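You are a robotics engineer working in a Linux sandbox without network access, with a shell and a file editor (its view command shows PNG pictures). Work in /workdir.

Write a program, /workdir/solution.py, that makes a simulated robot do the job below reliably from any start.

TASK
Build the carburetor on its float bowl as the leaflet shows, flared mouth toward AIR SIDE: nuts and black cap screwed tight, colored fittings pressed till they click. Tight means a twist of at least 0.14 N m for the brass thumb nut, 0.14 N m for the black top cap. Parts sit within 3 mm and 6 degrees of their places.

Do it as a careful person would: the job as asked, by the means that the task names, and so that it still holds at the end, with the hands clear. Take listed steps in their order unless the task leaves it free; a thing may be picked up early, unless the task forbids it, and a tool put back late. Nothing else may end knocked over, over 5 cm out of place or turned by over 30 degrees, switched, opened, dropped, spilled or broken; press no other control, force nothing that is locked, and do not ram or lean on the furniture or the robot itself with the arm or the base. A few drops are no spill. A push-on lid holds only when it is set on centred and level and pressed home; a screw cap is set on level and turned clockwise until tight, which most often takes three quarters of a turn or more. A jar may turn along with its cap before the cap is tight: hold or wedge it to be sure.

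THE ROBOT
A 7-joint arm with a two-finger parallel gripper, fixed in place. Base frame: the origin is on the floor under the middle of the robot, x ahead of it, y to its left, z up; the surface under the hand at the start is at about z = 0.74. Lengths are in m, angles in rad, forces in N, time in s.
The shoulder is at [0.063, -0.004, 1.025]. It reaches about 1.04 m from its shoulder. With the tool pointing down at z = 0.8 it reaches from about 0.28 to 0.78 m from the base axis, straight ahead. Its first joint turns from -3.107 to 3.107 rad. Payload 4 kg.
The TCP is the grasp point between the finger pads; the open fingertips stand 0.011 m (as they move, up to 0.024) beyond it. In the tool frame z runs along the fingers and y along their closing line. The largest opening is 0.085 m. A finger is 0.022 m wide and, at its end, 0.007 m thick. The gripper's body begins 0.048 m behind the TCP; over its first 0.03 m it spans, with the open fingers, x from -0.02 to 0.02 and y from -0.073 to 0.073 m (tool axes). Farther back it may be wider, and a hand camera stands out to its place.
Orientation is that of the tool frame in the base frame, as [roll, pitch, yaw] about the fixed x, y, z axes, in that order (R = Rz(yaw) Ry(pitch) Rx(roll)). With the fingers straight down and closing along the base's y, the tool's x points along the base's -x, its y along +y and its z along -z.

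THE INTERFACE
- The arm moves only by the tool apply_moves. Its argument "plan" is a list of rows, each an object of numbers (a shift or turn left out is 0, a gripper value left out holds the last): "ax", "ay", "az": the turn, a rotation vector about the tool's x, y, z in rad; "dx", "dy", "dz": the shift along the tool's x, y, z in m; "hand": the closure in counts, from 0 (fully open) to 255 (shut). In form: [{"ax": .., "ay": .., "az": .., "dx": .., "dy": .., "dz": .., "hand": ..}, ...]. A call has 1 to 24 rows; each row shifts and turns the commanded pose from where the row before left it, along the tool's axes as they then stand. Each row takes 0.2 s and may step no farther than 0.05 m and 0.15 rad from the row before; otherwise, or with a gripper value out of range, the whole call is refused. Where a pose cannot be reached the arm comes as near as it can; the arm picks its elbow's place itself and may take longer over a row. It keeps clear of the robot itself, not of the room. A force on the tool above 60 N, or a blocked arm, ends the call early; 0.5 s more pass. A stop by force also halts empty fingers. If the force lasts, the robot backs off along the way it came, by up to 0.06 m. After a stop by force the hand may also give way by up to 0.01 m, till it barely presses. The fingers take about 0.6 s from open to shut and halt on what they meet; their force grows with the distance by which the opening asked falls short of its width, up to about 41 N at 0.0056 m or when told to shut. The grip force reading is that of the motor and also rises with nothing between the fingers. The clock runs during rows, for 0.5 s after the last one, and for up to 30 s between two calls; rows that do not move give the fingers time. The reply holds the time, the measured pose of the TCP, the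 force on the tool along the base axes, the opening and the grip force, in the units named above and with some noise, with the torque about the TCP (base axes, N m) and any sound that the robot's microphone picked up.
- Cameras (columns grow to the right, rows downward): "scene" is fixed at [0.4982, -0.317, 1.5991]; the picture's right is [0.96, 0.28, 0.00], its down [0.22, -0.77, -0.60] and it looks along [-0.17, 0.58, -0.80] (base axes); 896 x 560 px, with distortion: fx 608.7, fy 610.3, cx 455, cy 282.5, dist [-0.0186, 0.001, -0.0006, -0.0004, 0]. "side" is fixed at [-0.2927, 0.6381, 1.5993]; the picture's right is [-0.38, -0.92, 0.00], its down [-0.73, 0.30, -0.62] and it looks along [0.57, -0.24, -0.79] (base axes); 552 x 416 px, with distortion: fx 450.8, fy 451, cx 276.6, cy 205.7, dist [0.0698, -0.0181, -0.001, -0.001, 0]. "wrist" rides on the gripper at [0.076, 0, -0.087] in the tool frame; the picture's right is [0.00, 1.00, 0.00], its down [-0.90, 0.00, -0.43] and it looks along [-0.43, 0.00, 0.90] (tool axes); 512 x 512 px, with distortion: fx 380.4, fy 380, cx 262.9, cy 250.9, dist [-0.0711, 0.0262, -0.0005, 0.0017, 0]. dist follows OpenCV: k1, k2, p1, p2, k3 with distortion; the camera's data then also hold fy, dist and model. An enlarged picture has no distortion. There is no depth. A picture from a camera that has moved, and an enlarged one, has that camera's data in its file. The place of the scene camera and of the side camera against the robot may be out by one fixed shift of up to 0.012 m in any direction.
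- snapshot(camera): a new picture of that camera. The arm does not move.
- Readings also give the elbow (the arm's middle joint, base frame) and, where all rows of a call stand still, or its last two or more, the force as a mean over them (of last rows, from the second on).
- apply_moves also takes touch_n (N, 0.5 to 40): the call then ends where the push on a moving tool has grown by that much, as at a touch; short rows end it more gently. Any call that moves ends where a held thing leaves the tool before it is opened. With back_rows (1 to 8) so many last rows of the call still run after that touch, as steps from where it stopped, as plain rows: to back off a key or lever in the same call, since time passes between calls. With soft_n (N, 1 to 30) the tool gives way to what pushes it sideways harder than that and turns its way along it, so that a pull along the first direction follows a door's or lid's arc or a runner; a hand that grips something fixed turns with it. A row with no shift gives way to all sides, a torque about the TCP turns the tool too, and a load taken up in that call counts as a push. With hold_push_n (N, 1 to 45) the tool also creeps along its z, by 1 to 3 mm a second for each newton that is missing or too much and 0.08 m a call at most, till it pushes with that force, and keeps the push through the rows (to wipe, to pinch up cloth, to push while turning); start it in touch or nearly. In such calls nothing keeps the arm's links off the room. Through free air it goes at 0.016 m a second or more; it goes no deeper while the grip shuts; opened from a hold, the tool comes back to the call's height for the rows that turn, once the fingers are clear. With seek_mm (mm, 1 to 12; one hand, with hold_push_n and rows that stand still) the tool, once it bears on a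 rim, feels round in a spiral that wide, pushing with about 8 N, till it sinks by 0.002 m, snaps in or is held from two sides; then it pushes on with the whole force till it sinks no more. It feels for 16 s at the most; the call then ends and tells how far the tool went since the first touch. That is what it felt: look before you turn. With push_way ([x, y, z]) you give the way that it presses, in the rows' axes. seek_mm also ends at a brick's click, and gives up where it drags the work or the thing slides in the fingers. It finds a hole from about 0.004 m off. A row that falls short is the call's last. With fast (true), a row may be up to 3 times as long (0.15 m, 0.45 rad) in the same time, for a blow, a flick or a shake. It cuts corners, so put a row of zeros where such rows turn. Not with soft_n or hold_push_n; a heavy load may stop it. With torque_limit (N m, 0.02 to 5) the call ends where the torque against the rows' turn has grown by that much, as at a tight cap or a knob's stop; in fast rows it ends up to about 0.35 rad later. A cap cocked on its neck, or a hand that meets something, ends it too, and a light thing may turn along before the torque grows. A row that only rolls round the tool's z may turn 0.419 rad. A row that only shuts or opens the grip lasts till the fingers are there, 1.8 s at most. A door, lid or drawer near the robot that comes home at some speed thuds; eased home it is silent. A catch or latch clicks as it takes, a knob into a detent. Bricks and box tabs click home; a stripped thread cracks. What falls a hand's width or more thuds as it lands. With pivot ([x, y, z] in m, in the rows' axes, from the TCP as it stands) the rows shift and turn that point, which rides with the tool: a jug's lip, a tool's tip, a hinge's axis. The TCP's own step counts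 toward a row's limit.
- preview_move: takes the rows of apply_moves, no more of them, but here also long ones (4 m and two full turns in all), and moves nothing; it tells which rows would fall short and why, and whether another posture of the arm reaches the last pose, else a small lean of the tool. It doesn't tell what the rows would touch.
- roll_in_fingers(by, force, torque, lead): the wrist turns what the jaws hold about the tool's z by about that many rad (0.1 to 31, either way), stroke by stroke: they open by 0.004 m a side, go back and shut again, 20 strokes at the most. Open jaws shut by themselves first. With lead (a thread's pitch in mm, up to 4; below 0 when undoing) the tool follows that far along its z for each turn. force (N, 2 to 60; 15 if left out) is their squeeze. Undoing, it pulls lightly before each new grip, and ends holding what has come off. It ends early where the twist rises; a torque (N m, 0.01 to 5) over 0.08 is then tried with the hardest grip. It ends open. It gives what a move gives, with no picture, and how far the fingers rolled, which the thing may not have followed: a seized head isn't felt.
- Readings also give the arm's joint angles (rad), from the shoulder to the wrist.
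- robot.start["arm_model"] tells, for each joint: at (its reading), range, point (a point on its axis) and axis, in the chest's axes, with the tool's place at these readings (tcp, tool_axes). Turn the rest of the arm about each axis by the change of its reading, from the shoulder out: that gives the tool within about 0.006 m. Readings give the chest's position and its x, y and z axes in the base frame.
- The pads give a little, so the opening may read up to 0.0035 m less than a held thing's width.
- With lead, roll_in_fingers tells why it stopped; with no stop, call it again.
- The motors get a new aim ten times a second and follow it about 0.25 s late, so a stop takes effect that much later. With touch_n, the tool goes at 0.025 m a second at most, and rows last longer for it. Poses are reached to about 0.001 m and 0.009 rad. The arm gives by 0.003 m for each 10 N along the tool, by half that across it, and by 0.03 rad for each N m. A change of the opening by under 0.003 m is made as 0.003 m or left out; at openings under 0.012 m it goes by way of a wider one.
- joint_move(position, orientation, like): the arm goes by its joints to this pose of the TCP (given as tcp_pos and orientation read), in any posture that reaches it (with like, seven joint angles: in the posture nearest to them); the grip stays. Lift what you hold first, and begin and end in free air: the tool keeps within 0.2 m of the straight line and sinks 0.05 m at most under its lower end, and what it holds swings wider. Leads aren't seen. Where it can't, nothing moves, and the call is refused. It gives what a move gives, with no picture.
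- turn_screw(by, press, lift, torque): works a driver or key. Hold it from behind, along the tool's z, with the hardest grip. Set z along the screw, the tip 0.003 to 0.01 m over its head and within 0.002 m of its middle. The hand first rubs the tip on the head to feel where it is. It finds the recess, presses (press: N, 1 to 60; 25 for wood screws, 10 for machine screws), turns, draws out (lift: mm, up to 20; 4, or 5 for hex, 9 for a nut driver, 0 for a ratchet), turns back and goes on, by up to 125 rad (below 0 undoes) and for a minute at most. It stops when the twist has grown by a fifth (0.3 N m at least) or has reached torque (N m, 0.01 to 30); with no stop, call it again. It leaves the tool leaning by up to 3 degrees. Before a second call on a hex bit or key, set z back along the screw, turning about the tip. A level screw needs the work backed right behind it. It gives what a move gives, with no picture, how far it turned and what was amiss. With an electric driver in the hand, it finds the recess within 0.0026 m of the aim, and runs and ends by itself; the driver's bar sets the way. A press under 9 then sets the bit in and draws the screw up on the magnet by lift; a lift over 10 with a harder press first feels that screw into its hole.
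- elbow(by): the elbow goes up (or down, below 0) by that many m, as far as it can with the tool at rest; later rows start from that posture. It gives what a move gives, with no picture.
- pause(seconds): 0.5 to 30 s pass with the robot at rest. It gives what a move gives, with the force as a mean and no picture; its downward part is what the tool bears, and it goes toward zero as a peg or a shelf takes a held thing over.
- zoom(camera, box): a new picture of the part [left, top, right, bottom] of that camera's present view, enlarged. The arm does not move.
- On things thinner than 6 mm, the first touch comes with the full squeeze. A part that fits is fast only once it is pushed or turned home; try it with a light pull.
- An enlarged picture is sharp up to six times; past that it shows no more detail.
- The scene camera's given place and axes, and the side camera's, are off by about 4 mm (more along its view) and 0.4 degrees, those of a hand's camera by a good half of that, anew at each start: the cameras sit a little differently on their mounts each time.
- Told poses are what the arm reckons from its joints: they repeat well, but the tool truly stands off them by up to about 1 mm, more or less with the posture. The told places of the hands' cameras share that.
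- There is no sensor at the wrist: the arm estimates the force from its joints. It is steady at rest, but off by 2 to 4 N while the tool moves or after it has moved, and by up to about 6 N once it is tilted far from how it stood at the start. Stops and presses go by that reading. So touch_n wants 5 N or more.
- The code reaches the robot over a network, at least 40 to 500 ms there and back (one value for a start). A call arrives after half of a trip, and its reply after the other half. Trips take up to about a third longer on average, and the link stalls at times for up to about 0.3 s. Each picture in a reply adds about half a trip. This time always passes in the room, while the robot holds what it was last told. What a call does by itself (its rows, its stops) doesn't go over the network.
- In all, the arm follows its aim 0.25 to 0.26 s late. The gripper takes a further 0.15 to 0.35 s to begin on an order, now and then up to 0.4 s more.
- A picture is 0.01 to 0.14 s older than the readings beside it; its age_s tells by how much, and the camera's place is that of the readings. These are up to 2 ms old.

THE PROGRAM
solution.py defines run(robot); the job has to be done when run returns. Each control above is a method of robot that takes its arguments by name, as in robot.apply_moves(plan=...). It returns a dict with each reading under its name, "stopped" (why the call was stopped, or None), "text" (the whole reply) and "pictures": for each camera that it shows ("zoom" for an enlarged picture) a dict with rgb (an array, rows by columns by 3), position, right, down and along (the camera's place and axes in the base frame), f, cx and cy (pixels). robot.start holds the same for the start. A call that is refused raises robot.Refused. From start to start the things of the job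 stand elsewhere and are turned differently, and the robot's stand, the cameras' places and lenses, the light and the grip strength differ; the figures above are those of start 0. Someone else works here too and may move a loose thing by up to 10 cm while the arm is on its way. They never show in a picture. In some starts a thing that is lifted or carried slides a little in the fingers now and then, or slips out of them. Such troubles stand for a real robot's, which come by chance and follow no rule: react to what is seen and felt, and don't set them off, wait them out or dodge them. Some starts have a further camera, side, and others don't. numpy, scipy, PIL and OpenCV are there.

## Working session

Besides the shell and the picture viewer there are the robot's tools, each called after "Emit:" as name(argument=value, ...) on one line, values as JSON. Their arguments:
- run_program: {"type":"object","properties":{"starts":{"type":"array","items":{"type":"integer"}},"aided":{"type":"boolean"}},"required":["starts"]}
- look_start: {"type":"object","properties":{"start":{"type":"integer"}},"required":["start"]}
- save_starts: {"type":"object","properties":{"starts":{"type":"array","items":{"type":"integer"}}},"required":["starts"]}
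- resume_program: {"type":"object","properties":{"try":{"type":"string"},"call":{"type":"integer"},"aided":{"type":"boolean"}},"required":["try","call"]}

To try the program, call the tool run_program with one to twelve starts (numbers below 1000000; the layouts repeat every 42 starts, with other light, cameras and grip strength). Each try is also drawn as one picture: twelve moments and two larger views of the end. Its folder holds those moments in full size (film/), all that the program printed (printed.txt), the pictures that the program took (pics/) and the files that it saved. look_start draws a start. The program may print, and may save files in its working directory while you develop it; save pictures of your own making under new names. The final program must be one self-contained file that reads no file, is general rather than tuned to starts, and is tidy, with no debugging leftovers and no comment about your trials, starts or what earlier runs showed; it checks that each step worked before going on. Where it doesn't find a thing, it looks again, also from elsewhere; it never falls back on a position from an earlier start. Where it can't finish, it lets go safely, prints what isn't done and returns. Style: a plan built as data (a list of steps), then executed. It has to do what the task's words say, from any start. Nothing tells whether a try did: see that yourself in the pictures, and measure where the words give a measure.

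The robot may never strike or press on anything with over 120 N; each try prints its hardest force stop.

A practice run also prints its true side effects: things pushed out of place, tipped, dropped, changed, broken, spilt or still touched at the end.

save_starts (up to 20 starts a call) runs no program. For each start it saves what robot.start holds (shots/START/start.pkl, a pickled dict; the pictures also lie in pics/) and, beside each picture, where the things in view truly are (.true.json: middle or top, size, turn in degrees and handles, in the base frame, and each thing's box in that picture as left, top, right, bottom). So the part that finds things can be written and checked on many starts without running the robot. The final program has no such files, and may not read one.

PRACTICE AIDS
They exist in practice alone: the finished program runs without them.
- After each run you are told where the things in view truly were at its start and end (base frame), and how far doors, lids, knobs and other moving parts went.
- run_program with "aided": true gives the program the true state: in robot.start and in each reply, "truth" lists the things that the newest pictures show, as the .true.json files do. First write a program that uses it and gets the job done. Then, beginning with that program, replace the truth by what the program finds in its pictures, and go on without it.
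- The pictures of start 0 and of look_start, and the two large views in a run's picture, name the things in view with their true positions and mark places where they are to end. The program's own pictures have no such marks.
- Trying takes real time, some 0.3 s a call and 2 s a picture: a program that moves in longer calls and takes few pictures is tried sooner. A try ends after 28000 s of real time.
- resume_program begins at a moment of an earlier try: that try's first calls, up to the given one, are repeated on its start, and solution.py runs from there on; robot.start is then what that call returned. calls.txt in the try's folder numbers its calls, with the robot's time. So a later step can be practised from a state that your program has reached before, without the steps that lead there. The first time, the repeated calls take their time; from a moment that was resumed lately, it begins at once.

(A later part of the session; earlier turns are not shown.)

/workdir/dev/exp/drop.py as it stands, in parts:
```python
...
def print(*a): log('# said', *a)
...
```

Emit:
run_program(starts=[196,197,198,199,200,201,202,203,204,205,206,207])

```text
start 196: the program ran to its end; ended at 2379 s after 1081 calls; force stops 0; side effects: none; picture: runs/058_start196/film.png
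truly, at the start (base frame, m): black float middle [0.387, 0.191, 0.752], turned -40.0 degrees; black float middle [0.228, 0.335, 0.752], turned -161.0 degrees; green bowl gasket middle [0.141, 0.537, 0.755], turned -45.0 degrees; carburetor body middle [0.32, 0.459, 0.779], turned -88.0 degrees; throttle slide middle [0.566, 0.09, 0.769], turned 43.0 degrees; brass jet needle middle [0.623, 0.298, 0.778], turned -45.0 degrees; slide spring middle [0.485, 0.246, 0.752], turned -175.0 degrees; brass thumb nut middle [0.317, 0.291, 0.751], turned 127.0 degrees; brass thumb nut middle [0.445, 0.587, 0.751], turned 95.0 degrees; black top cap middle [0.604, 0.179, 0.758], turned 115.0 degrees; red cable boot middle [0.634, 0.36, 0.748], turned 169.0 degrees; blue choke plunger middle [0.54, 0.297, 0.748], turned -177.0 degrees; yellow vent cap middle [0.707, 0.212, 0.773], turned -45.0 degrees; white fuel inlet middle [0.75, 0.17, 0.779], turned -45.0 degrees
truly, at the end (base frame, m): black float middle [0.494, 0.426, 0.776], turned -46.0 degrees; black float middle [0.517, 0.402, 0.776], turned 136.0 degrees; green bowl gasket middle [0.505, 0.414, 0.793], turned 135.0 degrees; carburetor body middle [0.504, 0.412, 0.834], turned -45.0 degrees; throttle slide middle [0.505, 0.414, 0.836], turned 74.0 degrees; brass jet needle middle [0.505, 0.414, 0.838], turned 38.0 degrees; slide spring middle [0.505, 0.414, 0.872], turned -160.0 degrees; brass thumb nut middle [0.551, 0.369, 0.815], turned -89.0 degrees; brass thumb nut middle [0.46, 0.459, 0.815], turned -72.0 degrees; black top cap middle [0.505, 0.414, 0.882], turned -67.0 degrees; red cable boot middle [0.505, 0.414, 0.903], turned 165.0 degrees; blue choke plunger middle [0.53, 0.439, 0.859], turned -13.0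 degrees; yellow vent cap middle [0.478, 0.387, 0.859], turned -45.0 degrees; white fuel inlet middle [0.511, 0.38, 0.848], turned 30.0 degrees
Done: first float on its pin
Done: second float on its pin
Done: gasket over the studs
Done: body over the studs
Done: first thumb nut
second thumb nut: the thumb nut is no longer at its place
Done: second thumb nut
Done: white inlet in the side boss
Done: blue choke in the rear boss
Done: yellow vent in the front boss
Done: slide in the tower
Done: needle in the slide
Done: spring in the slide
Done: black cap on the tower
Done: red boot on the cap

start 197: the program ran to its end; ended at 2163 s after 1036 calls; force stops 0; side effects: none; picture: runs/058_start197/film.png
truly, at the start (base frame, m): black float middle [0.504, 0.509, 0.752], turned -70.0 degrees; black float middle [0.687, 0.514, 0.752], turned -130.0 degrees; green bowl gasket middle [0.48, 0.38, 0.755], turned -90.0 degrees; carburetor body middle [0.486, 0.16, 0.779], turned -168.0 degrees; throttle slide middle [0.439, -0.355, 0.769], turned 57.0 degrees; brass jet needle middle [0.651, -0.13, 0.778], turned -90.0 degrees; slide spring middle [0.528, 0.028, 0.752], turned 95.0 degrees; brass thumb nut middle [0.721, 0.183, 0.751], turned -149.0 degrees; brass thumb nut middle [0.642, 0.339, 0.751], turned 98.0 degrees; black top cap middle [0.469, -0.188, 0.758], turned -24.0 degrees; red cable boot middle [0.602, -0.093, 0.748], turned 28.0 degrees; blue choke plunger middle [0.548, -0.266, 0.748], turned -130.0 degrees; yellow vent cap middle [0.65, -0.25, 0.773], turned -90.0 degrees; white fuel inlet middle [0.65, -0.31, 0.779], turned -90.0 degrees
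truly, at the end (base frame, m): black float middle [0.65, 0.052, 0.776], turned -89.0 degrees; black float middle [0.65, 0.018, 0.776], turned -89.0 degrees; green bowl gasket middle [0.65, 0.035, 0.793], turned -90.0 degrees; carburetor body middle [0.648, 0.035, 0.834], turned -90.0 degrees; throttle slide middle [0.65, 0.035, 0.836], turned 101.0 degrees; brass jet needle middle [0.651, 0.035, 0.838], turned -65.0 degrees; slide spring middle [0.651, 0.035, 0.872], turned 63.0 degrees; brass thumb nut middle [0.65, 0.099, 0.815], turned -118.0 degrees; brass thumb nut middle [0.65, -0.029, 0.815], turned -127.0 degrees; black top cap middle [0.65, 0.035, 0.881], turned 100.0 degrees; red cable boot middle [0.65, 0.035, 0.903], turned -95.0 degrees; blue choke plunger middle [0.686, 0.035, 0.859], turned -130.0 degrees; yellow vent cap middle [0.612, 0.035, 0.859], turned -121.0 degrees; white fuel inlet middle [0.63, 0.007, 0.848], turned -16.0 degrees
Done: first float on its pin
Done: second float on its pin
Done: gasket over the studs
Done: body over the studs
Done: first thumb nut
Done: second thumb nut
Done: white inlet in the side boss
Done: blue choke in the rear boss
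Done: yellow vent in the front boss
Done: slide in the tower
Done: needle in the slide
Done: spring in the slide
Done: black cap on the tower
Done: red boot on the cap

start 198: the program ran to its end; ended at 2029 s after 1068 calls; force stops 0; side effects: none; picture: runs/058_start198/film.png
truly, at the start (base frame, m): black float middle [0.329, 0.373, 0.752], turned 110.0 degrees; black float middle [0.407, 0.28, 0.752], turned -88.0 degrees; green bowl gasket middle [0.141, 0.608, 0.755], turned -45.0 degrees; carburetor body middle [0.306, 0.535, 0.779], turned 37.0 degrees; throttle slide middle [0.556, 0.232, 0.769], turned -173.0 degrees; brass jet needle middle [0.623, 0.368, 0.778], turned -45.0 degrees; slide spring middle [0.752, 0.089, 0.752], turned 27.0 degrees; brass thumb nut middle [0.513, 0.355, 0.751], turned 168.0 degrees; brass thumb nut middle [0.234, 0.771, 0.751], turned -126.0 degrees; black top cap middle [0.647, 0.421, 0.758], turned -145.0 degrees; red cable boot middle [0.677, 0.236, 0.748], turned 164.0 degrees; blue choke plunger middle [0.615, 0.114, 0.748], turned -143.0 degrees; yellow vent cap middle [0.707, 0.283, 0.773], turned -45.0 degrees; white fuel inlet middle [0.749, 0.241, 0.779], turned -45.0 degrees
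truly, at the end (base frame, m): black float middle [0.517, 0.472, 0.776], turned 135.0 degrees; black float middle [0.493, 0.496, 0.776], turned -45.0 degrees; green bowl gasket middle [0.506, 0.484, 0.793], turned -45.0 degrees; carburetor body middle [0.505, 0.483, 0.834], turned -45.0 degrees; throttle slide middle [0.506, 0.485, 0.836], turned -147.0 degrees; slide spring middle [0.506, 0.485, 0.872], turned 73.0 degrees; brass thumb nut middle [0.551, 0.439, 0.815], turned -83.0 degrees; brass thumb nut middle [0.46, 0.53, 0.815], turned -83.0 degrees; black top cap middle [0.506, 0.485, 0.882], turned 22.0 degrees; red cable boot middle [0.506, 0.485, 0.903], turned -60.0 degrees; blue choke plunger middle [0.532, 0.51, 0.859], turned -40.0 degrees; yellow vent cap middle [0.479, 0.458, 0.859], turned -15.0 degrees; white fuel inlet middle [0.512, 0.451, 0.848], turned 29.0 degrees
Done: first float on its pin
Done: second float on its pin
Done: gasket over the studs
Done: body over the studs
first thumb nut: the thumb nut slipped out of the fingers
Done: first thumb nut
Done: second thumb nut
Done: white inlet in the side boss
Done: blue choke in the rear boss
Done: yellow vent in the front boss
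Done: slide in the tower
Done: needle in the slide
Done: spring in the slide
Done: black cap on the tower
Done: red boot on the cap

start 199: the program ran to its end; ended at 2217 s after 1108 calls; force stops 0; side effects: none; picture: runs/058_start199/film.png
truly, at the start (base frame, m): black float middle [0.404, 0.382, 0.752], turned 94.0 degrees; black float middle [0.269, 0.453, 0.752], turned -153.0 degrees; green bowl gasket middle [0.174, 0.574, 0.755], turned -40.0 degrees; carburetor body middle [0.367, 0.575, 0.779], turned -80.0 degrees; throttle slide middle [0.59, 0.305, 0.769], turned -174.0 degrees; brass jet needle middle [0.659, 0.333, 0.778], turned -45.0 degrees; slide spring middle [0.492, 0.281, 0.752], turned 63.0 degrees; brass thumb nut middle [0.082, 0.557, 0.751], turned 93.0 degrees; brass thumb nut middle [0.225, 0.669, 0.751], turned 56.0 degrees; black top cap middle [0.697, 0.168, 0.758], turned -41.0 degrees; red cable boot middle [0.779, 0.319, 0.748], turned 52.0 degrees; blue choke plunger middle [0.626, 0.177, 0.748], turned 133.0 degrees; yellow vent cap middle [0.742, 0.248, 0.773], turned -45.0 degrees; white fuel inlet middle [0.785, 0.205, 0.779], turned -45.0 degrees
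truly, at the end (base frame, m): black float middle [0.553, 0.437, 0.776], turned 135.0 degrees; black float middle [0.53, 0.461, 0.776], turned 135.0 degrees; green bowl gasket middle [0.54, 0.45, 0.793], turned 135.0 degrees; carburetor body middle [0.539, 0.447, 0.834], turned -45.0 degrees; throttle slide middle [0.541, 0.449, 0.836], turned -160.0 degrees; slide spring middle [0.541, 0.45, 0.872], turned 79.0 degrees; brass thumb nut middle [0.496, 0.494, 0.815], turned 123.0 degrees; brass thumb nut middle [0.586, 0.404, 0.815], turned 93.0 degrees; black top cap middle [0.54, 0.449, 0.881], turned 45.0 degrees; red cable boot middle [0.54, 0.449, 0.903], turned -102.0 degrees; blue choke plunger middle [0.566, 0.474, 0.859], turned -98.0 degrees; yellow vent cap middle [0.514, 0.422, 0.859], turned -29.0 degrees; white fuel inlet middle [0.546, 0.415, 0.848], turned 75.0 degrees
Done: first float on its pin
Done: second float on its pin
Done: gasket over the studs
Done: body over the studs
Done: first thumb nut
Done: second thumb nut
Done: white inlet in the side boss
Done: blue choke in the rear boss
Done: yellow vent in the front boss
Done: slide in the tower
Done: needle in the slide
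Done: spring in the slide
Done: black cap on the tower
Done: red boot on the cap

start 200: the program ran to its end; ended at 2180 s after 1062 calls; force stops 0; side effects: none; picture: runs/058_start200/film.png
truly, at the start (base frame, m): black float middle [0.372, 0.413, 0.752], turned 130.0 degrees; black float middle [0.501, 0.25, 0.752], turned 116.0 degrees; green bowl gasket middle [0.144, 0.604, 0.755], turned -49.0 degrees; carburetor body middle [0.358, 0.595, 0.779], turned -1.0 degrees; throttle slide middle [0.56, 0.225, 0.769], turned 151.0 degrees; brass jet needle middle [0.623, 0.368, 0.778], turned -45.0 degrees; slide spring middle [0.401, 0.379, 0.752], turned 97.0 degrees; brass thumb nut middle [0.217, 0.698, 0.751], turned 124.0 degrees; brass thumb nut middle [0.13, 0.762, 0.751], turned -91.0 degrees; black top cap middle [0.653, 0.094, 0.758], turned -19.0 degrees; red cable boot middle [0.259, 0.374, 0.748], turned -57.0 degrees; blue choke plunger middle [0.507, 0.335, 0.748], turned -117.0 degrees; yellow vent cap middle [0.707, 0.283, 0.773], turned -45.0 degrees; white fuel inlet middle [0.749, 0.241, 0.779], turned -45.0 degrees
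truly, at the end (base frame, m): black float middle [0.517, 0.473, 0.776], turned 136.0 degrees; black float middle [0.494, 0.496, 0.776], turned 136.0 degrees; green bowl gasket middle [0.506, 0.484, 0.793], turned -45.0 degrees; carburetor body middle [0.504, 0.483, 0.834], turned -45.0 degrees; throttle slide middle [0.505, 0.484, 0.836], turned 169.0 degrees; brass jet needle middle [0.505, 0.483, 0.838], turned 14.0 degrees; slide spring middle [0.505, 0.484, 0.872], turned 80.0 degrees; brass thumb nut middle [0.551, 0.439, 0.815], turned -86.0 degrees; brass thumb nut middle [0.46, 0.53, 0.815], turned -90.0 degrees; black top cap middle [0.506, 0.484, 0.882], turned 162.0 degrees; red cable boot middle [0.506, 0.484, 0.903], turned -58.0 degrees; blue choke plunger middle [0.531, 0.51, 0.859], turned -86.0 degrees; yellow vent cap middle [0.479, 0.457, 0.859], turned 0.0 degrees; white fuel inlet middle [0.511, 0.45, 0.848], turned -1.0 degrees
Done: first float on its pin
Done: second float on its pin
Done: gasket over the studs
Done: body over the studs
Done: first thumb nut
Done: second thumb nut
Done: white inlet in the side boss
Done: blue choke in the rear boss
Done: yellow vent in the front boss
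Done: slide in the tower
Done: needle in the slide
Done: spring in the slide
Done: black cap on the tower
Done: red boot on the cap

start 201: the program ran to its end; ended at 643 s after 270 calls; force stops 0; side effects: carb gasket is still touched; picture: runs/058_start201/film.png
truly, at the start (base frame, m): black float middle [0.127, 0.459, 0.752], turned 5.0 degrees; black float middle [0.214, 0.636, 0.752], turned 45.0 degrees; green bowl gasket middle [0.035, 0.573, 0.755], turned -45.0 degrees; carburetor body middle [0.322, 0.286, 0.779], turned 21.0 degrees; throttle slide middle [0.428, 0.189, 0.769], turned 71.0 degrees; brass jet needle middle [0.517, 0.333, 0.778], turned -45.0 degrees; slide spring middle [0.57, 0.09, 0.752], turned -11.0 degrees; brass thumb nut middle [0.292, 0.544, 0.751], turned -145.0 degrees; brass thumb nut middle [0.285, 0.76, 0.751], turned -62.0 degrees; black top cap middle [0.516, 0.203, 0.758], turned 151.0 degrees; red cable boot middle [0.211, 0.431, 0.748], turned 40.0 degrees; blue choke plunger middle [0.62, 0.315, 0.748], turned 114.0 degrees; yellow vent cap middle [0.601, 0.248, 0.773], turned -45.0 degrees; white fuel inlet middle [0.643, 0.205, 0.779], turned -45.0 degrees
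truly, at the end (base frame, m): black float middle [0.411, 0.437, 0.776], turned -45.0 degrees; black float middle [0.388, 0.461, 0.776], turned -44.0 degrees; green bowl gasket middle [0.222, 0.288, 1.054], turned -127.0 degrees; carburetor body middle [0.322, 0.286, 0.779], turned 21.0 degrees; throttle slide middle [0.428, 0.189, 0.769], turned 71.0 degrees; brass jet needle middle [0.517, 0.333, 0.778], turned -45.0 degrees; slide spring middle [0.57, 0.09, 0.752], turned -11.0 degrees; brass thumb nut middle [0.292, 0.544, 0.751], turned -145.0 degrees; brass thumb nut middle [0.285, 0.76, 0.751], turned -62.0 degrees; black top cap middle [0.516, 0.203, 0.758], turned 151.0 degrees; red cable boot middle [0.211, 0.431, 0.748], turned 40.0 degrees; blue choke plunger middle [0.62, 0.315, 0.748], turned 114.0 degrees; yellow vent cap middle [0.601, 0.248, 0.773], turned -45.0 degrees; white fuel inlet middle [0.643, 0.205, 0.779], turned -45.0 degrees
Done: first float on its pin
Done: second float on its pin
gasket over the studs: the gasket slipped out of the fingers
gasket over the studs: the gasket slipped out of the fingers
gasket over the studs: the gasket slipped out of the fingers
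gasket over the studs: the gasket slipped out of the fingers
gasket over the studs: the gasket slipped out of the fingers
gasket over the studs: the gasket slipped out of the fingers
gasket over the studs: the gasket slipped out of the fingers
gasket over the studs: the gasket slipped out of the fingers
Stopped: the gasket could not be mounted. Not done: gasket over the studs; body over the studs; first thumb nut; second thumb nut; white inlet in the side boss; blue choke in the rear boss; yellow vent in the front boss; slide in the tower; needle in the slide; spring in the slide; black cap on the tower; red boot on the cap.

start 202: the program ran to its end; ended at 2270 s after 986 calls; force stops 0; side effects: none; picture: runs/058_start202/film.png
truly, at the start (base frame, m): black float middle [0.225, 0.649, 0.752], turned 117.0 degrees; black float middle [0.305, 0.474, 0.752], turned -131.0 degrees; green bowl gasket middle [0.141, 0.608, 0.755], turned -45.0 degrees; carburetor body middle [0.371, 0.594, 0.779], turned 27.0 degrees; throttle slide middle [0.58, 0.175, 0.769], turned -36.0 degrees; brass jet needle middle [0.623, 0.368, 0.778], turned -45.0 degrees; slide spring middle [0.429, 0.417, 0.752], turned 26.0 degrees; brass thumb nut middle [0.284, 0.393, 0.751], turned 86.0 degrees; brass thumb nut middle [0.116, 0.531, 0.751], turned 114.0 degrees; black top cap middle [0.457, 0.236, 0.758], turned -124.0 degrees; red cable boot middle [0.549, 0.349, 0.748], turned -64.0 degrees; blue choke plunger middle [0.687, 0.043, 0.748], turned -100.0 degrees; yellow vent cap middle [0.707, 0.283, 0.773], turned -45.0 degrees; white fuel inlet middle [0.749, 0.241, 0.779], turned -45.0 degrees
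truly, at the end (base frame, m): black float middle [0.493, 0.496, 0.776], turned 135.0 degrees; black float middle [0.517, 0.472, 0.776], turned 136.0 degrees; green bowl gasket middle [0.505, 0.485, 0.793], turned -46.0 degrees; carburetor body middle [0.504, 0.483, 0.834], turned -46.0 degrees; throttle slide middle [0.505, 0.484, 0.836], turned 1.0 degrees; brass jet needle middle [0.505, 0.484, 0.838], turned 0.0 degrees; slide spring middle [0.506, 0.484, 0.872], turned -6.0 degrees; brass thumb nut middle [0.551, 0.439, 0.815], turned -64.0 degrees; brass thumb nut middle [0.46, 0.53, 0.815], turned -89.0 degrees; black top cap middle [0.506, 0.485, 0.882], turned 44.0 degrees; red cable boot middle [0.506, 0.485, 0.903], turned -60.0 degrees; blue choke plunger middle [0.531, 0.51, 0.859], turned -6.0 degrees; yellow vent cap middle [0.478, 0.458, 0.859], turned -45.0 degrees; white fuel inlet middle [0.511, 0.451, 0.848], turned 14.0 degrees
Done: first float on its pin
Done: second float on its pin
Done: gasket over the studs
Done: body over the studs
Done: first thumb nut
Done: second thumb nut
Done: white inlet in the side boss
Done: blue choke in the rear boss
Done: yellow vent in the front boss
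Done: slide in the tower
Done: needle in the slide
Done: spring in the slide
Done: black cap on the tower
Done: red boot on the cap

start 203: the program ran to its end; ended at 2017 s after 964 calls; force stops 0; side effects: none; picture: runs/058_start203/film.png
truly, at the start (base frame, m): black float middle [0.591, 0.376, 0.752], turned 43.0 degrees; black float middle [0.212, 0.38, 0.752], turned 117.0 degrees; green bowl gasket middle [0.141, 0.467, 0.755], turned -45.0 degrees; carburetor body middle [0.396, 0.459, 0.779], turned 65.0 degrees; throttle slide middle [0.479, 0.024, 0.769], turned -94.0 degrees; brass jet needle middle [0.623, 0.227, 0.778], turned -45.0 degrees; slide spring middle [0.528, 0.143, 0.752], turned -136.0 degrees; brass thumb nut middle [0.276, 0.605, 0.751], turned 44.0 degrees; brass thumb nut middle [0.305, 0.525, 0.751], turned 118.0 degrees; black top cap middle [0.624, -0.052, 0.758], turned -30.0 degrees; red cable boot middle [0.639, 0.322, 0.748], turned 72.0 degrees; blue choke plunger middle [0.613, 0.052, 0.748], turned 144.0 degrees; yellow vent cap middle [0.707, 0.142, 0.773], turned -45.0 degrees; white fuel inlet middle [0.75, 0.099, 0.779], turned -45.0 degrees
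truly, at the end (base frame, m): black float middle [0.494, 0.354, 0.776], turned 134.0 degrees; black float middle [0.517, 0.331, 0.776], turned 135.0 degrees; green bowl gasket middle [0.505, 0.343, 0.793], turned 135.0 degrees; carburetor body middle [0.504, 0.342, 0.834], turned -45.0 degrees; throttle slide middle [0.506, 0.343, 0.836], turned -53.0 degrees; brass jet needle middle [0.506, 0.344, 0.838], turned 18.0 degrees; slide spring middle [0.505, 0.343, 0.872], turned -105.0 degrees; brass thumb nut middle [0.551, 0.298, 0.815], turned -81.0 degrees; brass thumb nut middle [0.46, 0.388, 0.815], turned -79.0 degrees; black top cap middle [0.506, 0.343, 0.882], turned 158.0 degrees; red cable boot middle [0.506, 0.343, 0.903], turned 132.0 degrees; blue choke plunger middle [0.531, 0.369, 0.859], turned -95.0 degrees; yellow vent cap middle [0.479, 0.316, 0.859], turned -45.0 degrees; white fuel inlet middle [0.511, 0.309, 0.848], turned 23.0 degrees
Done: first float on its pin
Done: second float on its pin
Done: gasket over the studs
Done: body over the studs
Done: first thumb nut
Done: second thumb nut
Done: white inlet in the side boss
Done: blue choke in the rear boss
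Done: yellow vent in the front boss
Done: slide in the tower
Done: needle in the slide
Done: spring in the slide
Done: black cap on the tower
Done: red boot on the cap

start 204: the program ran to its end; ended at 2207 s after 1041 calls; force stops 0; side effects: none; picture: runs/058_start204/film.png
truly, at the start (base frame, m): black float middle [0.278, 0.37, 0.752], turned -112.0 degrees; black float middle [0.441, 0.288, 0.752], turned -143.0 degrees; green bowl gasket middle [0.212, 0.467, 0.755], turned -45.0 degrees; carburetor body middle [0.409, 0.469, 0.779], turned 81.0 degrees; throttle slide middle [0.621, 0.014, 0.769], turned 174.0 degrees; brass jet needle middle [0.694, 0.227, 0.778], turned -45.0 degrees; slide spring middle [0.568, 0.197, 0.752], turned -61.0 degrees; brass thumb nut middle [0.098, 0.469, 0.751], turned -92.0 degrees; brass thumb nut middle [0.169, 0.591, 0.751], turned -3.0 degrees; black top cap middle [0.362, 0.253, 0.758], turned -140.0 degrees; red cable boot middle [0.372, 0.317, 0.748], turned 138.0 degrees; blue choke plunger middle [0.703, 0.276, 0.748], turned 6.0 degrees; yellow vent cap middle [0.778, 0.142, 0.773], turned -45.0 degrees; white fuel inlet middle [0.82, 0.099, 0.779], turned -45.0 degrees
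truly, at the end (base frame, m): black float middle [0.587, 0.331, 0.776], turned -44.0 degrees; black float middle [0.564, 0.354, 0.776], turned -45.0 degrees; green bowl gasket middle [0.576, 0.344, 0.793], turned 135.0 degrees; carburetor body middle [0.575, 0.342, 0.834], turned -45.0 degrees; throttle slide middle [0.576, 0.344, 0.836], turned -159.0 degrees; brass jet needle middle [0.576, 0.344, 0.838], turned -47.0 degrees; slide spring middle [0.577, 0.344, 0.872], turned -48.0 degrees; brass thumb nut middle [0.531, 0.388, 0.815], turned -80.0 degrees; brass thumb nut middle [0.621, 0.298, 0.815], turned 90.0 degrees; black top cap middle [0.577, 0.343, 0.882], turned -2.0 degrees; red cable boot middle [0.577, 0.343, 0.903], turned -70.0 degrees; blue choke plunger middle [0.602, 0.369, 0.859], turned -95.0 degrees; yellow vent cap middle [0.55, 0.317, 0.859], turned -46.0 degrees; white fuel inlet middle [0.582, 0.309, 0.848], turned 90.0 degrees
Done: first float on its pin
Done: second float on its pin
Done: gasket over the studs
Done: body over the studs
Done: first thumb nut
Done: second thumb nut
Done: white inlet in the side boss
Done: blue choke in the rear boss
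Done: yellow vent in the front boss
Done: slide in the tower
Done: needle in the slide
Done: spring in the slide
Done: black cap on the tower
Done: red boot on the cap

start 205: the program ran to its end; ended at 1870 s after 1028 calls; force stops 0; side effects: none; picture: runs/058_start205/film.png
truly, at the start (base frame, m): black float middle [0.24, 0.754, 0.752], turned -139.0 degrees; black float middle [0.37, 0.685, 0.752], turned -15.0 degrees; green bowl gasket middle [0.141, 0.537, 0.755], turned -45.0 degrees; carburetor body middle [0.394, 0.528, 0.779], turned -84.0 degrees; throttle slide middle [0.859, 0.103, 0.769], turned 20.0 degrees; brass jet needle middle [0.623, 0.298, 0.778], turned -45.0 degrees; slide spring middle [0.561, 0.231, 0.752], turned 142.0 degrees; brass thumb nut middle [0.048, 0.541, 0.751], turned 53.0 degrees; brass thumb nut middle [0.224, 0.35, 0.751], turned 178.0 degrees; black top cap middle [0.64, 0.194, 0.758], turned 47.0 degrees; red cable boot middle [0.74, 0.072, 0.748], turned 15.0 degrees; blue choke plunger middle [0.478, 0.262, 0.748], turned -100.0 degrees; yellow vent cap middle [0.707, 0.212, 0.773], turned -45.0 degrees; white fuel inlet middle [0.75, 0.17, 0.779], turned -45.0 degrees
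truly, at the end (base frame, m): black float middle [0.494, 0.425, 0.776], turned 136.0 degrees; black float middle [0.517, 0.402, 0.776], turned -45.0 degrees; green bowl gasket middle [0.506, 0.413, 0.793], turned 135.0 degrees; carburetor body middle [0.504, 0.413, 0.834], turned -45.0 degrees; throttle slide middle [0.506, 0.415, 0.836], turned 48.0 degrees; brass jet needle middle [0.506, 0.415, 0.838], turned 1.0 degrees; slide spring middle [0.506, 0.415, 0.872], turned 143.0 degrees; brass thumb nut middle [0.46, 0.459, 0.815], turned -91.0 degrees; brass thumb nut middle [0.551, 0.369, 0.815], turned -95.0 degrees; black top cap middle [0.506, 0.414, 0.882], turned -135.0 degrees; red cable boot middle [0.506, 0.414, 0.903], turned 140.0 degrees; blue choke plunger middle [0.531, 0.44, 0.859], turned -38.0 degrees; yellow vent cap middle [0.479, 0.387, 0.859], turned 0.0 degrees; white fuel inlet middle [0.511, 0.38, 0.848], turned 61.0 degrees
Done: first float on its pin
Done: second float on its pin
Done: gasket over the studs
Done: body over the studs
Done: first thumb nut
Done: second thumb nut
Done: white inlet in the side boss
Done: blue choke in the rear boss
Done: yellow vent in the front boss
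Done: slide in the tower
Done: needle in the slide
Done: spring in the slide
Done: black cap on the tower
Done: red boot on the cap

start 206: the program ran to its end; ended at 2341 s after 1314 calls; force stops 0; side effects: none; picture: runs/058_start206/film.png
truly, at the start (base frame, m): black float middle [0.422, 0.313, 0.752], turned -165.0 degrees; black float middle [0.278, 0.395, 0.752], turned 64.0 degrees; green bowl gasket middle [0.212, 0.537, 0.755], turned -45.0 degrees; carburetor body middle [0.394, 0.629, 0.779], turned 126.0 degrees; throttle slide middle [0.728, 0.178, 0.769], turned -156.0 degrees; brass jet needle middle [0.694, 0.298, 0.778], turned -45.0 degrees; slide spring middle [0.654, 0.34, 0.752], turned -113.0 degrees; brass thumb nut middle [0.214, 0.417, 0.751], turned 64.0 degrees; brass thumb nut middle [0.46, 0.48, 0.751], turned -113.0 degrees; black top cap middle [0.6, 0.217, 0.758], turned -122.0 degrees; red cable boot middle [0.67, 0.12, 0.748], turned -73.0 degrees; blue choke plunger middle [0.863, 0.163, 0.748], turned -148.0 degrees; yellow vent cap middle [0.778, 0.212, 0.773], turned -45.0 degrees; white fuel inlet middle [0.82, 0.17, 0.779], turned -45.0 degrees
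truly, at the end (base frame, m): black float middle [0.565, 0.425, 0.776], turned 134.0 degrees; black float middle [0.588, 0.402, 0.776], turned 135.0 degrees; green bowl gasket middle [0.576, 0.414, 0.793], turned 135.0 degrees; carburetor body middle [0.575, 0.413, 0.834], turned -45.0 degrees; brass thumb nut middle [0.621, 0.369, 0.815], turned -98.0 degrees; brass thumb nut middle [0.531, 0.459, 0.815], turned 101.0 degrees; black top cap middle [0.576, 0.414, 0.882], turned 3.0 degrees; red cable boot middle [0.576, 0.414, 0.903], turned 147.0 degrees; blue choke plunger middle [0.602, 0.44, 0.859], turned -112.0 degrees; yellow vent cap middle [0.549, 0.388, 0.859], turned -31.0 degrees; white fuel inlet middle [0.582, 0.38, 0.848], turned 30.0 degrees
Done: first float on its pin
Done: second float on its pin
Done: gasket over the studs
Done: body over the studs
Done: first thumb nut
Done: second thumb nut
Done: white inlet in the side boss
Done: blue choke in the rear boss
Done: yellow vent in the front boss
Done: slide in the tower
Done: needle in the slide
Done: spring in the slide
Done: black cap on the tower
Done: red boot on the cap

start 207: the program ran to its end; ended at 1847 s after 1043 calls; force stops 0; side effects: none; picture: runs/058_start207/film.png
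truly, at the start (base frame, m): black float middle [0.422, 0.616, 0.752], turned 78.0 degrees; black float middle [0.418, 0.238, 0.752], turned 100.0 degrees; green bowl gasket middle [0.177, 0.502, 0.755], turned -45.0 degrees; carburetor body middle [0.35, 0.373, 0.779], turned 93.0 degrees; throttle slide middle [0.644, 0.306, 0.769], turned -171.0 degrees; brass jet needle middle [0.659, 0.262, 0.778], turned -45.0 degrees; slide spring middle [0.588, 0.246, 0.752], turned 66.0 degrees; brass thumb nut middle [0.276, 0.639, 0.751], turned -61.0 degrees; brass thumb nut middle [0.366, 0.556, 0.751], turned 1.0 degrees; black top cap middle [0.686, 0.089, 0.758], turned 116.0 degrees; red cable boot middle [0.213, 0.339, 0.748], turned -5.0 degrees; blue choke plunger middle [0.689, -0.038, 0.748], turned -39.0 degrees; yellow vent cap middle [0.742, 0.177, 0.773], turned -45.0 degrees; white fuel inlet middle [0.785, 0.135, 0.779], turned -45.0 degrees
truly, at the end (base frame, m): black float middle [0.53, 0.39, 0.776], turned 135.0 degrees; black float middle [0.553, 0.367, 0.776], turned 135.0 degrees; green bowl gasket middle [0.541, 0.378, 0.793], turned 135.0 degrees; carburetor body middle [0.539, 0.377, 0.834], turned -45.0 degrees; throttle slide middle [0.541, 0.378, 0.836], turned -155.0 degrees; brass jet needle middle [0.541, 0.378, 0.838], turned 19.0 degrees; slide spring middle [0.542, 0.379, 0.872], turned 80.0 degrees; brass thumb nut middle [0.586, 0.333, 0.815], turned -72.0 degrees; brass thumb nut middle [0.496, 0.424, 0.815], turned -86.0 degrees; black top cap middle [0.541, 0.379, 0.882], turned -123.0 degrees; red cable boot middle [0.541, 0.379, 0.903], turned 150.0 degrees; blue choke plunger middle [0.566, 0.404, 0.859], turned -46.0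 degrees; yellow vent cap middle [0.514, 0.352, 0.859], turned -45.0 degrees; white fuel inlet middle [0.546, 0.345, 0.848], turned 29.0 degrees
Done: first float on its pin
Done: second float on its pin
Done: gasket over the studs
Done: body over the studs
Done: first thumb nut
Done: second thumb nut
Done: white inlet in the side boss
Done: blue choke in the rear boss
Done: yellow vent in the front boss
Done: slide in the tower
Done: needle in the slide
Done: spring in the slide
Done: black cap on the tower
Done: red boot on the cap
```

```bash
cd /workdir && sed -n 95,175p runs/058_start201/calls.txt | cut -c1-230; ls runs/058_start201/pics | tail -70 | tr '\n' ' '
```

```text
95 260.6 s joint_move
96 261.6 s joint_move
97 261.7 s zoom
98 263.0 s apply_moves
99 263.1 s zoom
100 264.0 s apply_moves
101 266.8 s apply_moves
102 268.0 s apply_moves
103 269.9 s apply_moves
104 270.0 s zoom
105 271.2 s joint_move
106 271.3 s zoom
107 279.0 s joint_move
108 279.1 s zoom
109 281.1 s apply_moves
110 291.9 s joint_move
111 292.8 s joint_move
112 293.9 s apply_moves
113 295.9 s apply_moves
114 297.7 s apply_moves
115 298.9 s apply_moves
116 299.0 s zoom
117 301.7 s joint_move
118 301.9 s zoom
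119 310.8 s joint_move
120 310.9 s zoom
121 314.9 s joint_move
122 315.0 s zoom
123 323.7 s joint_move
124 323.8 s zoom
125 326.1 s apply_moves
126 334.1 s joint_move
127 334.2 s zoom
128 335.3 s apply_moves
129 338.7 s apply_moves
130 338.8 s zoom
131 344.5 s apply_moves
132 345.5 s apply_moves
133 347.1 s apply_moves
134 348.3 s apply_moves
135 350.3 s joint_move
136 350.4 s zoom
137 358.9 s joint_move
138 359.0 s zoom
139 361.0 s joint_move
140 361.1 s zoom
141 369.9 s joint_move
142 370.0 s zoom
143 371.5 s apply_moves
144 373.6 s joint_move
145 373.8 s zoom
146 374.8 s apply_moves
147 378.3 s apply_moves
148 378.4 s zoom
149 384.0 s apply_moves
150 385.1 s apply_moves
151 386.7 s apply_moves
152 388.1 s apply_moves
153 390.1 s joint_move
154 390.2 s zoom
155 398.7 s joint_move
156 398.8 s zoom
157 400.9 s joint_move
158 401.0 s zoom
159 409.8 s joint_move
160 409.9 s zoom
161 411.4 s apply_moves
162 413.6 s joint_move
163 413.7 s zoom
164 414.8 s apply_moves
165 418.2 s apply_moves
166 418.3 s zoom
167 419.4 s apply_moves
168 420.4 s apply_moves
169 422.2 s apply_moves
170 423.4 s apply_moves
171 425.4 s joint_move
172 425.6 s zoom
173 434.0 s joint_move
174 434.1 s zoom
175 436.1 s joint_move
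194_zoom.json 194_zoom.png 197_zoom.json 197_zoom.png 204_zoom.json 204_zoom.png 206_zoom.json 206_zoom.png 208_zoom.json 208_zoom.png 211_zoom.json 211_zoom.png 214_zoom.json 214_zoom.png 217_zoom.json 217_zoom.png 223_zoom.json 223_zoom.png 226_zoom.json 226_zoom.png 228_zoom.json 228_zoom.png 230_zoom.json 230_zoom.png 233_zoom.json 233_zoom.png 236_zoom.json 236_zoom.png 243_zoom.json 243_zoom.png 245_zoom.json 245_zoom.png 247_zoom.json 247_zoom.png 249_zoom.json 249_zoom.png 252_zoom.json 252_zoom.png 256_zoom.json 256_zoom.png 262_zoom.json 262_zoom.png 264_zoom.json 264_zoom.png 266_zoom.json 266_zoom.png 269_zoom.json 269_zoom.png 272_zoom.json 272_zoom.png 275_zoom.json 275_zoom.png 281_zoom.json 281_zoom.png 283_zoom.json 283_zoom.png 286_zoom.json 286_zoom.png 288_zoom.json 288_zoom.png 290_zoom.json 290_zoom.png 292_zoom.json 292_zoom.png 294_zoom.json 294_zoom.png 298_zoom.json 298_zoom.png 301_zoom.json 301_zoom.png 
```

View /workdir/runs/058_start201/film.png

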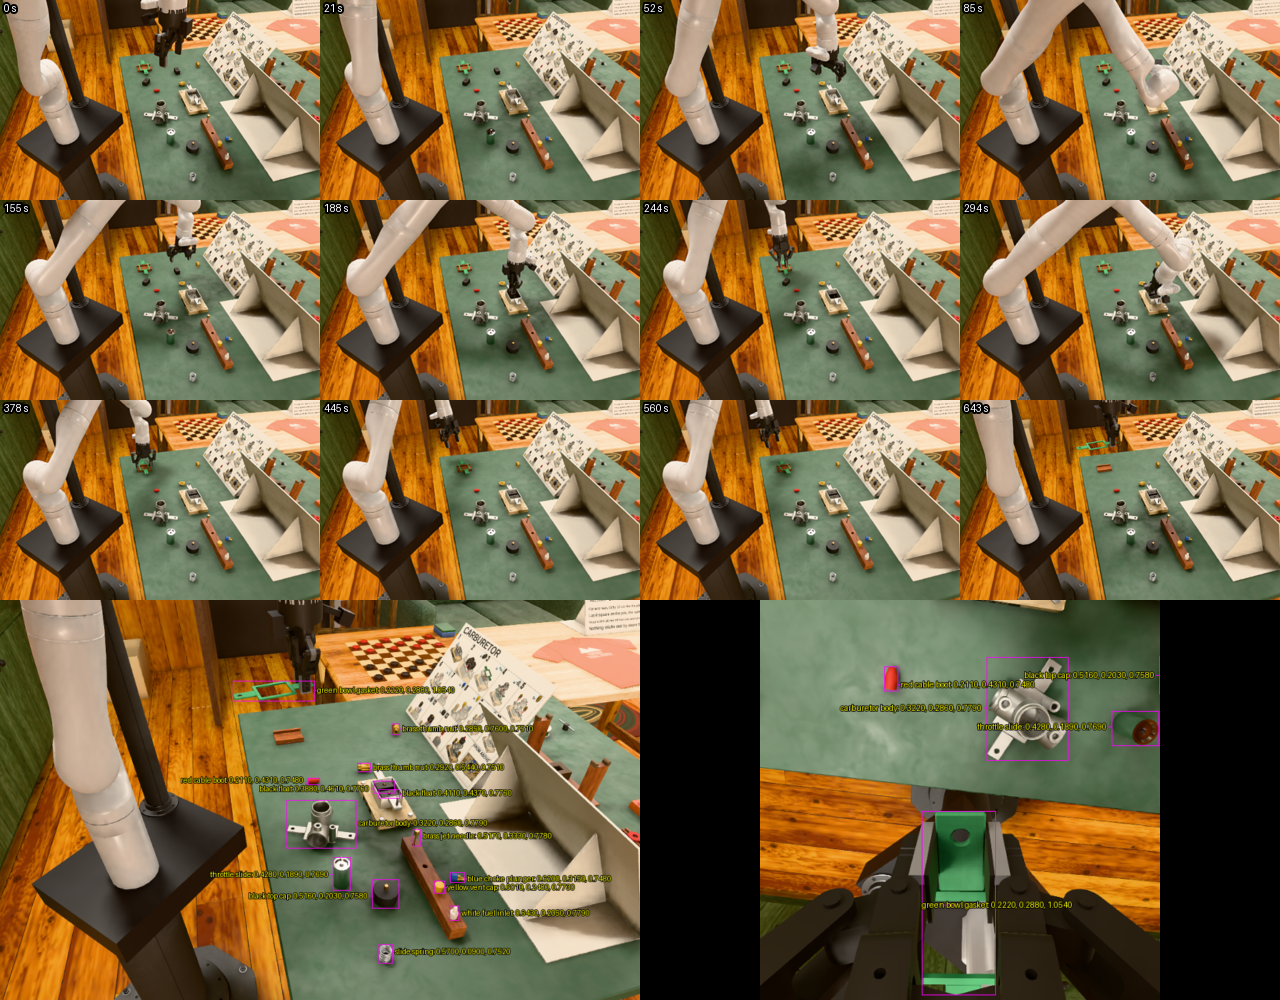

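```bash
cd /workdir && cat > solution.py <<'EOF'
def run(robot):
    s = robot.start
    print(s["gripper_width"], s["grasp_force"])
    for w in (0, 1):
        r = robot.pause(seconds=0.5); print(r["gripper_width"], r["grasp_force"])
    for c in (93, 99, 105, 111):
        r = robot.apply_moves(plan=[{"hand": c}]); print(c, 85 * (1 - c / 255), r["gripper_width"], r["grasp_force"])
        r = robot.pause(seconds=0.5); print(r["gripper_width"], r["grasp_force"])
    robot.snapshot(camera="wrist")
EOF
sed -n 127,134p runs/058_start201/calls.txt; cat dev/mk.py | head -60; cat runs/058_start201/printed.txt | head -3
```

```text
127 334.2 s zoom
128 335.3 s apply_moves
129 338.7 s apply_moves
130 338.8 s zoom
131 344.5 s apply_moves
132 345.5 s apply_moves
133 347.1 s apply_moves
134 348.3 s apply_moves
"mk.py [-r RUN STEP] [-l LAST] [-x extra.py]"
import sys,glob,base64,pickle,zlib
a=sys.argv[1:]; src=''.join(open(f).read() for f in sorted(glob.glob('/workdir/dev/src/*.py')))
state,first,last='',0,99
if '-r' in a:
    i=a.index('-r'); run=glob.glob('/workdir/runs/%s*'%a[i+1])[0]; first=int(a[i+2]) if a[i+2].isdigit() else 0; raw=open(run+('/step%02d.state'%first if a[i+2].isdigit() else '/%s.state'%a[i+2]),'rb').read(); state=base64.b64encode(raw).decode()
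    print(run,'call',pickle.loads(zlib.decompress(raw))['n'])
if '-l' in a: last=int(a[a.index('-l')+1])
extra=open(a[a.index('-x')+1]).read() if '-x' in a else ''
open('/workdir/solution.py','w').write(src+'\n'+extra+open('/workdir/dev/dbg.py').read()+'SKIP = [%s]\n'%(a[a.index('-s')+1] if '-s' in a else '')+'FIRST, LAST, STATE = %d, %d, %r\n'%(first,last,state))
Done: first float on its pin
Done: second float on its pin
gasket over the studs: the gasket slipped out of the fingers
```

Emit:
resume_program(try="058_start201", call=131)

```text
start 201: the program ran to its end; ended at 355 s after 11 calls; force stops 0; side effects: carb gasket is still touched; picture: runs/059_start201/film.png
truly, at the start (base frame, m): black float middle [0.127, 0.459, 0.752], turned 5.0 degrees; black float middle [0.214, 0.636, 0.752], turned 45.0 degrees; green bowl gasket middle [0.035, 0.573, 0.755], turned -45.0 degrees; carburetor body middle [0.322, 0.286, 0.779], turned 21.0 degrees; throttle slide middle [0.428, 0.189, 0.769], turned 71.0 degrees; brass jet needle middle [0.517, 0.333, 0.778], turned -45.0 degrees; slide spring middle [0.57, 0.09, 0.752], turned -11.0 degrees; brass thumb nut middle [0.292, 0.544, 0.751], turned -145.0 degrees; brass thumb nut middle [0.285, 0.76, 0.751], turned -62.0 degrees; black top cap middle [0.516, 0.203, 0.758], turned 151.0 degrees; red cable boot middle [0.211, 0.431, 0.748], turned 40.0 degrees; blue choke plunger middle [0.62, 0.315, 0.748], turned 114.0 degrees; yellow vent cap middle [0.601, 0.248, 0.773], turned -45.0 degrees; white fuel inlet middle [0.643, 0.205, 0.779], turned -45.0 degrees
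truly, at the end (base frame, m): black float middle [0.411, 0.437, 0.776], turned -45.0 degrees; black float middle [0.387, 0.461, 0.776], turned -44.0 degrees; green bowl gasket middle [0.035, 0.573, 0.756], turned -45.0 degrees; carburetor body middle [0.322, 0.286, 0.779], turned 21.0 degrees; throttle slide middle [0.428, 0.189, 0.769], turned 71.0 degrees; brass jet needle middle [0.517, 0.333, 0.778], turned -45.0 degrees; slide spring middle [0.57, 0.09, 0.752], turned -11.0 degrees; brass thumb nut middle [0.292, 0.544, 0.751], turned -145.0 degrees; brass thumb nut middle [0.285, 0.76, 0.751], turned -62.0 degrees; black top cap middle [0.516, 0.203, 0.758], turned 151.0 degrees; red cable boot middle [0.211, 0.431, 0.748], turned 40.0 degrees; blue choke plunger middle [0.62, 0.315, 0.748], turned 114.0 degrees; yellow vent cap middle [0.601, 0.248, 0.773], turned -45.0 degrees; white fuel inlet middle [0.643, 0.205, 0.779], turned -45.0 degrees
0.0562 2.9
0.0562 2.1
0.0562 1.9
93 54.0 0.0562 2.7
0.0562 2.2
99 52.00000000000001 0.0562 19.3
0.0562 18.8
105 50.0 0.0562 19.3
0.0562 19.1
111 48.0 0.0562 19.0
0.0562 19.5
```

```bash
cd /workdir && cat > solution.py <<'EOF'
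def run(robot):
    def j(w):
        c = round(255 * (1 - w / 85))
        r = robot.apply_moves(plan=[{"hand": c}]); print("asked", w, "width", r["gripper_width"], "force", r["grasp_force"], r["stopped"])
    for w in (70, 66, 62, 58, 54, 50.6, 47, 70, 53, 70, 52, 70, 50, 70, 54, 70, 54.7, 70, 0, 70):
        j(w)
    robot.apply_moves(plan=[{"dz": -0.04}, {"dz": -0.04}])
    for w in (54, 50, 40, 30, 22, 18, 14, 8, 0, 14, 18, 30, 54):
        j(w)
EOF
grep -h -i "pinch\|grip" runs/056_start17[2-5]/printed.txt | head -70
```

```text
(no output)
```

Emit:
resume_program(try="058_start201", call=131)

```text
start 201: the program ran to its end; ended at 397 s after 34 calls; force stops 0; side effects: none; picture: runs/060_start201/film.png
truly, at the start (base frame, m): black float middle [0.127, 0.459, 0.752], turned 5.0 degrees; black float middle [0.214, 0.636, 0.752], turned 45.0 degrees; green bowl gasket middle [0.035, 0.573, 0.755], turned -45.0 degrees; carburetor body middle [0.322, 0.286, 0.779], turned 21.0 degrees; throttle slide middle [0.428, 0.189, 0.769], turned 71.0 degrees; brass jet needle middle [0.517, 0.333, 0.778], turned -45.0 degrees; slide spring middle [0.57, 0.09, 0.752], turned -11.0 degrees; brass thumb nut middle [0.292, 0.544, 0.751], turned -145.0 degrees; brass thumb nut middle [0.285, 0.76, 0.751], turned -62.0 degrees; black top cap middle [0.516, 0.203, 0.758], turned 151.0 degrees; red cable boot middle [0.211, 0.431, 0.748], turned 40.0 degrees; blue choke plunger middle [0.62, 0.315, 0.748], turned 114.0 degrees; yellow vent cap middle [0.601, 0.248, 0.773], turned -45.0 degrees; white fuel inlet middle [0.643, 0.205, 0.779], turned -45.0 degrees
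truly, at the end (base frame, m): black float middle [0.411, 0.437, 0.776], turned -45.0 degrees; black float middle [0.387, 0.461, 0.776], turned -44.0 degrees; green bowl gasket middle [0.035, 0.573, 0.755], turned -45.0 degrees; carburetor body middle [0.322, 0.286, 0.779], turned 21.0 degrees; throttle slide middle [0.428, 0.189, 0.769], turned 71.0 degrees; brass jet needle middle [0.517, 0.333, 0.778], turned -45.0 degrees; slide spring middle [0.57, 0.09, 0.752], turned -11.0 degrees; brass thumb nut middle [0.292, 0.544, 0.751], turned -145.0 degrees; brass thumb nut middle [0.285, 0.76, 0.751], turned -62.0 degrees; black top cap middle [0.516, 0.203, 0.758], turned 151.0 degrees; red cable boot middle [0.211, 0.431, 0.748], turned 40.0 degrees; blue choke plunger middle [0.62, 0.315, 0.748], turned 114.0 degrees; yellow vent cap middle [0.601, 0.248, 0.773], turned -45.0 degrees; white fuel inlet middle [0.643, 0.205, 0.779], turned -45.0 degrees
asked 70 width 0.071 force 0.1 None
asked 66 width 0.0667 force 0.1 None
asked 62 width 0.0628 force 0.1 None
asked 58 width 0.0589 force 0.1 None
asked 54 width 0.0562 force 2.2 None
asked 50.6 width 0.0562 force 18.8 None
asked 47 width 0.0562 force 19.3 None
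asked 70 width 0.0698 force 0.1 None
asked 53 width 0.0562 force 4.8 None
asked 70 width 0.0706 force 0.0 None
asked 52 width 0.0562 force 5.4 None
asked 70 width 0.0706 force 0.0 None
asked 50 width 0.0562 force 20.1 None
asked 70 width 0.0698 force 0.1 None
asked 54 width 0.0562 force 3.4 None
asked 70 width 0.0706 force 0.1 None
asked 54.7 width 0.0562 force 2.7 None
asked 70 width 0.071 force 0.1 None
asked 0 width 0.0562 force 20.9 None
asked 70 width 0.071 force 0.1 None
asked 54 width 0.0534 force 0.1 None
asked 50 width 0.0495 force 0.0 None
asked 40 width 0.0398 force 0.1 None
asked 30 width 0.0296 force 0.1 None
asked 22 width 0.0215 force 0.0 None
asked 18 width 0.0175 force 0.0 None
asked 14 width 0.0137 force 0.0 None
asked 8 width 0.0074 force 0.0 None
asked 0 width 0.0 force 14.8 None
asked 14 width 0.014 force 0.1 None
asked 18 width 0.0179 force 0.1 None
asked 30 width 0.03 force 0.1 None
asked 54 width 0.0538 force 0.1 None
```

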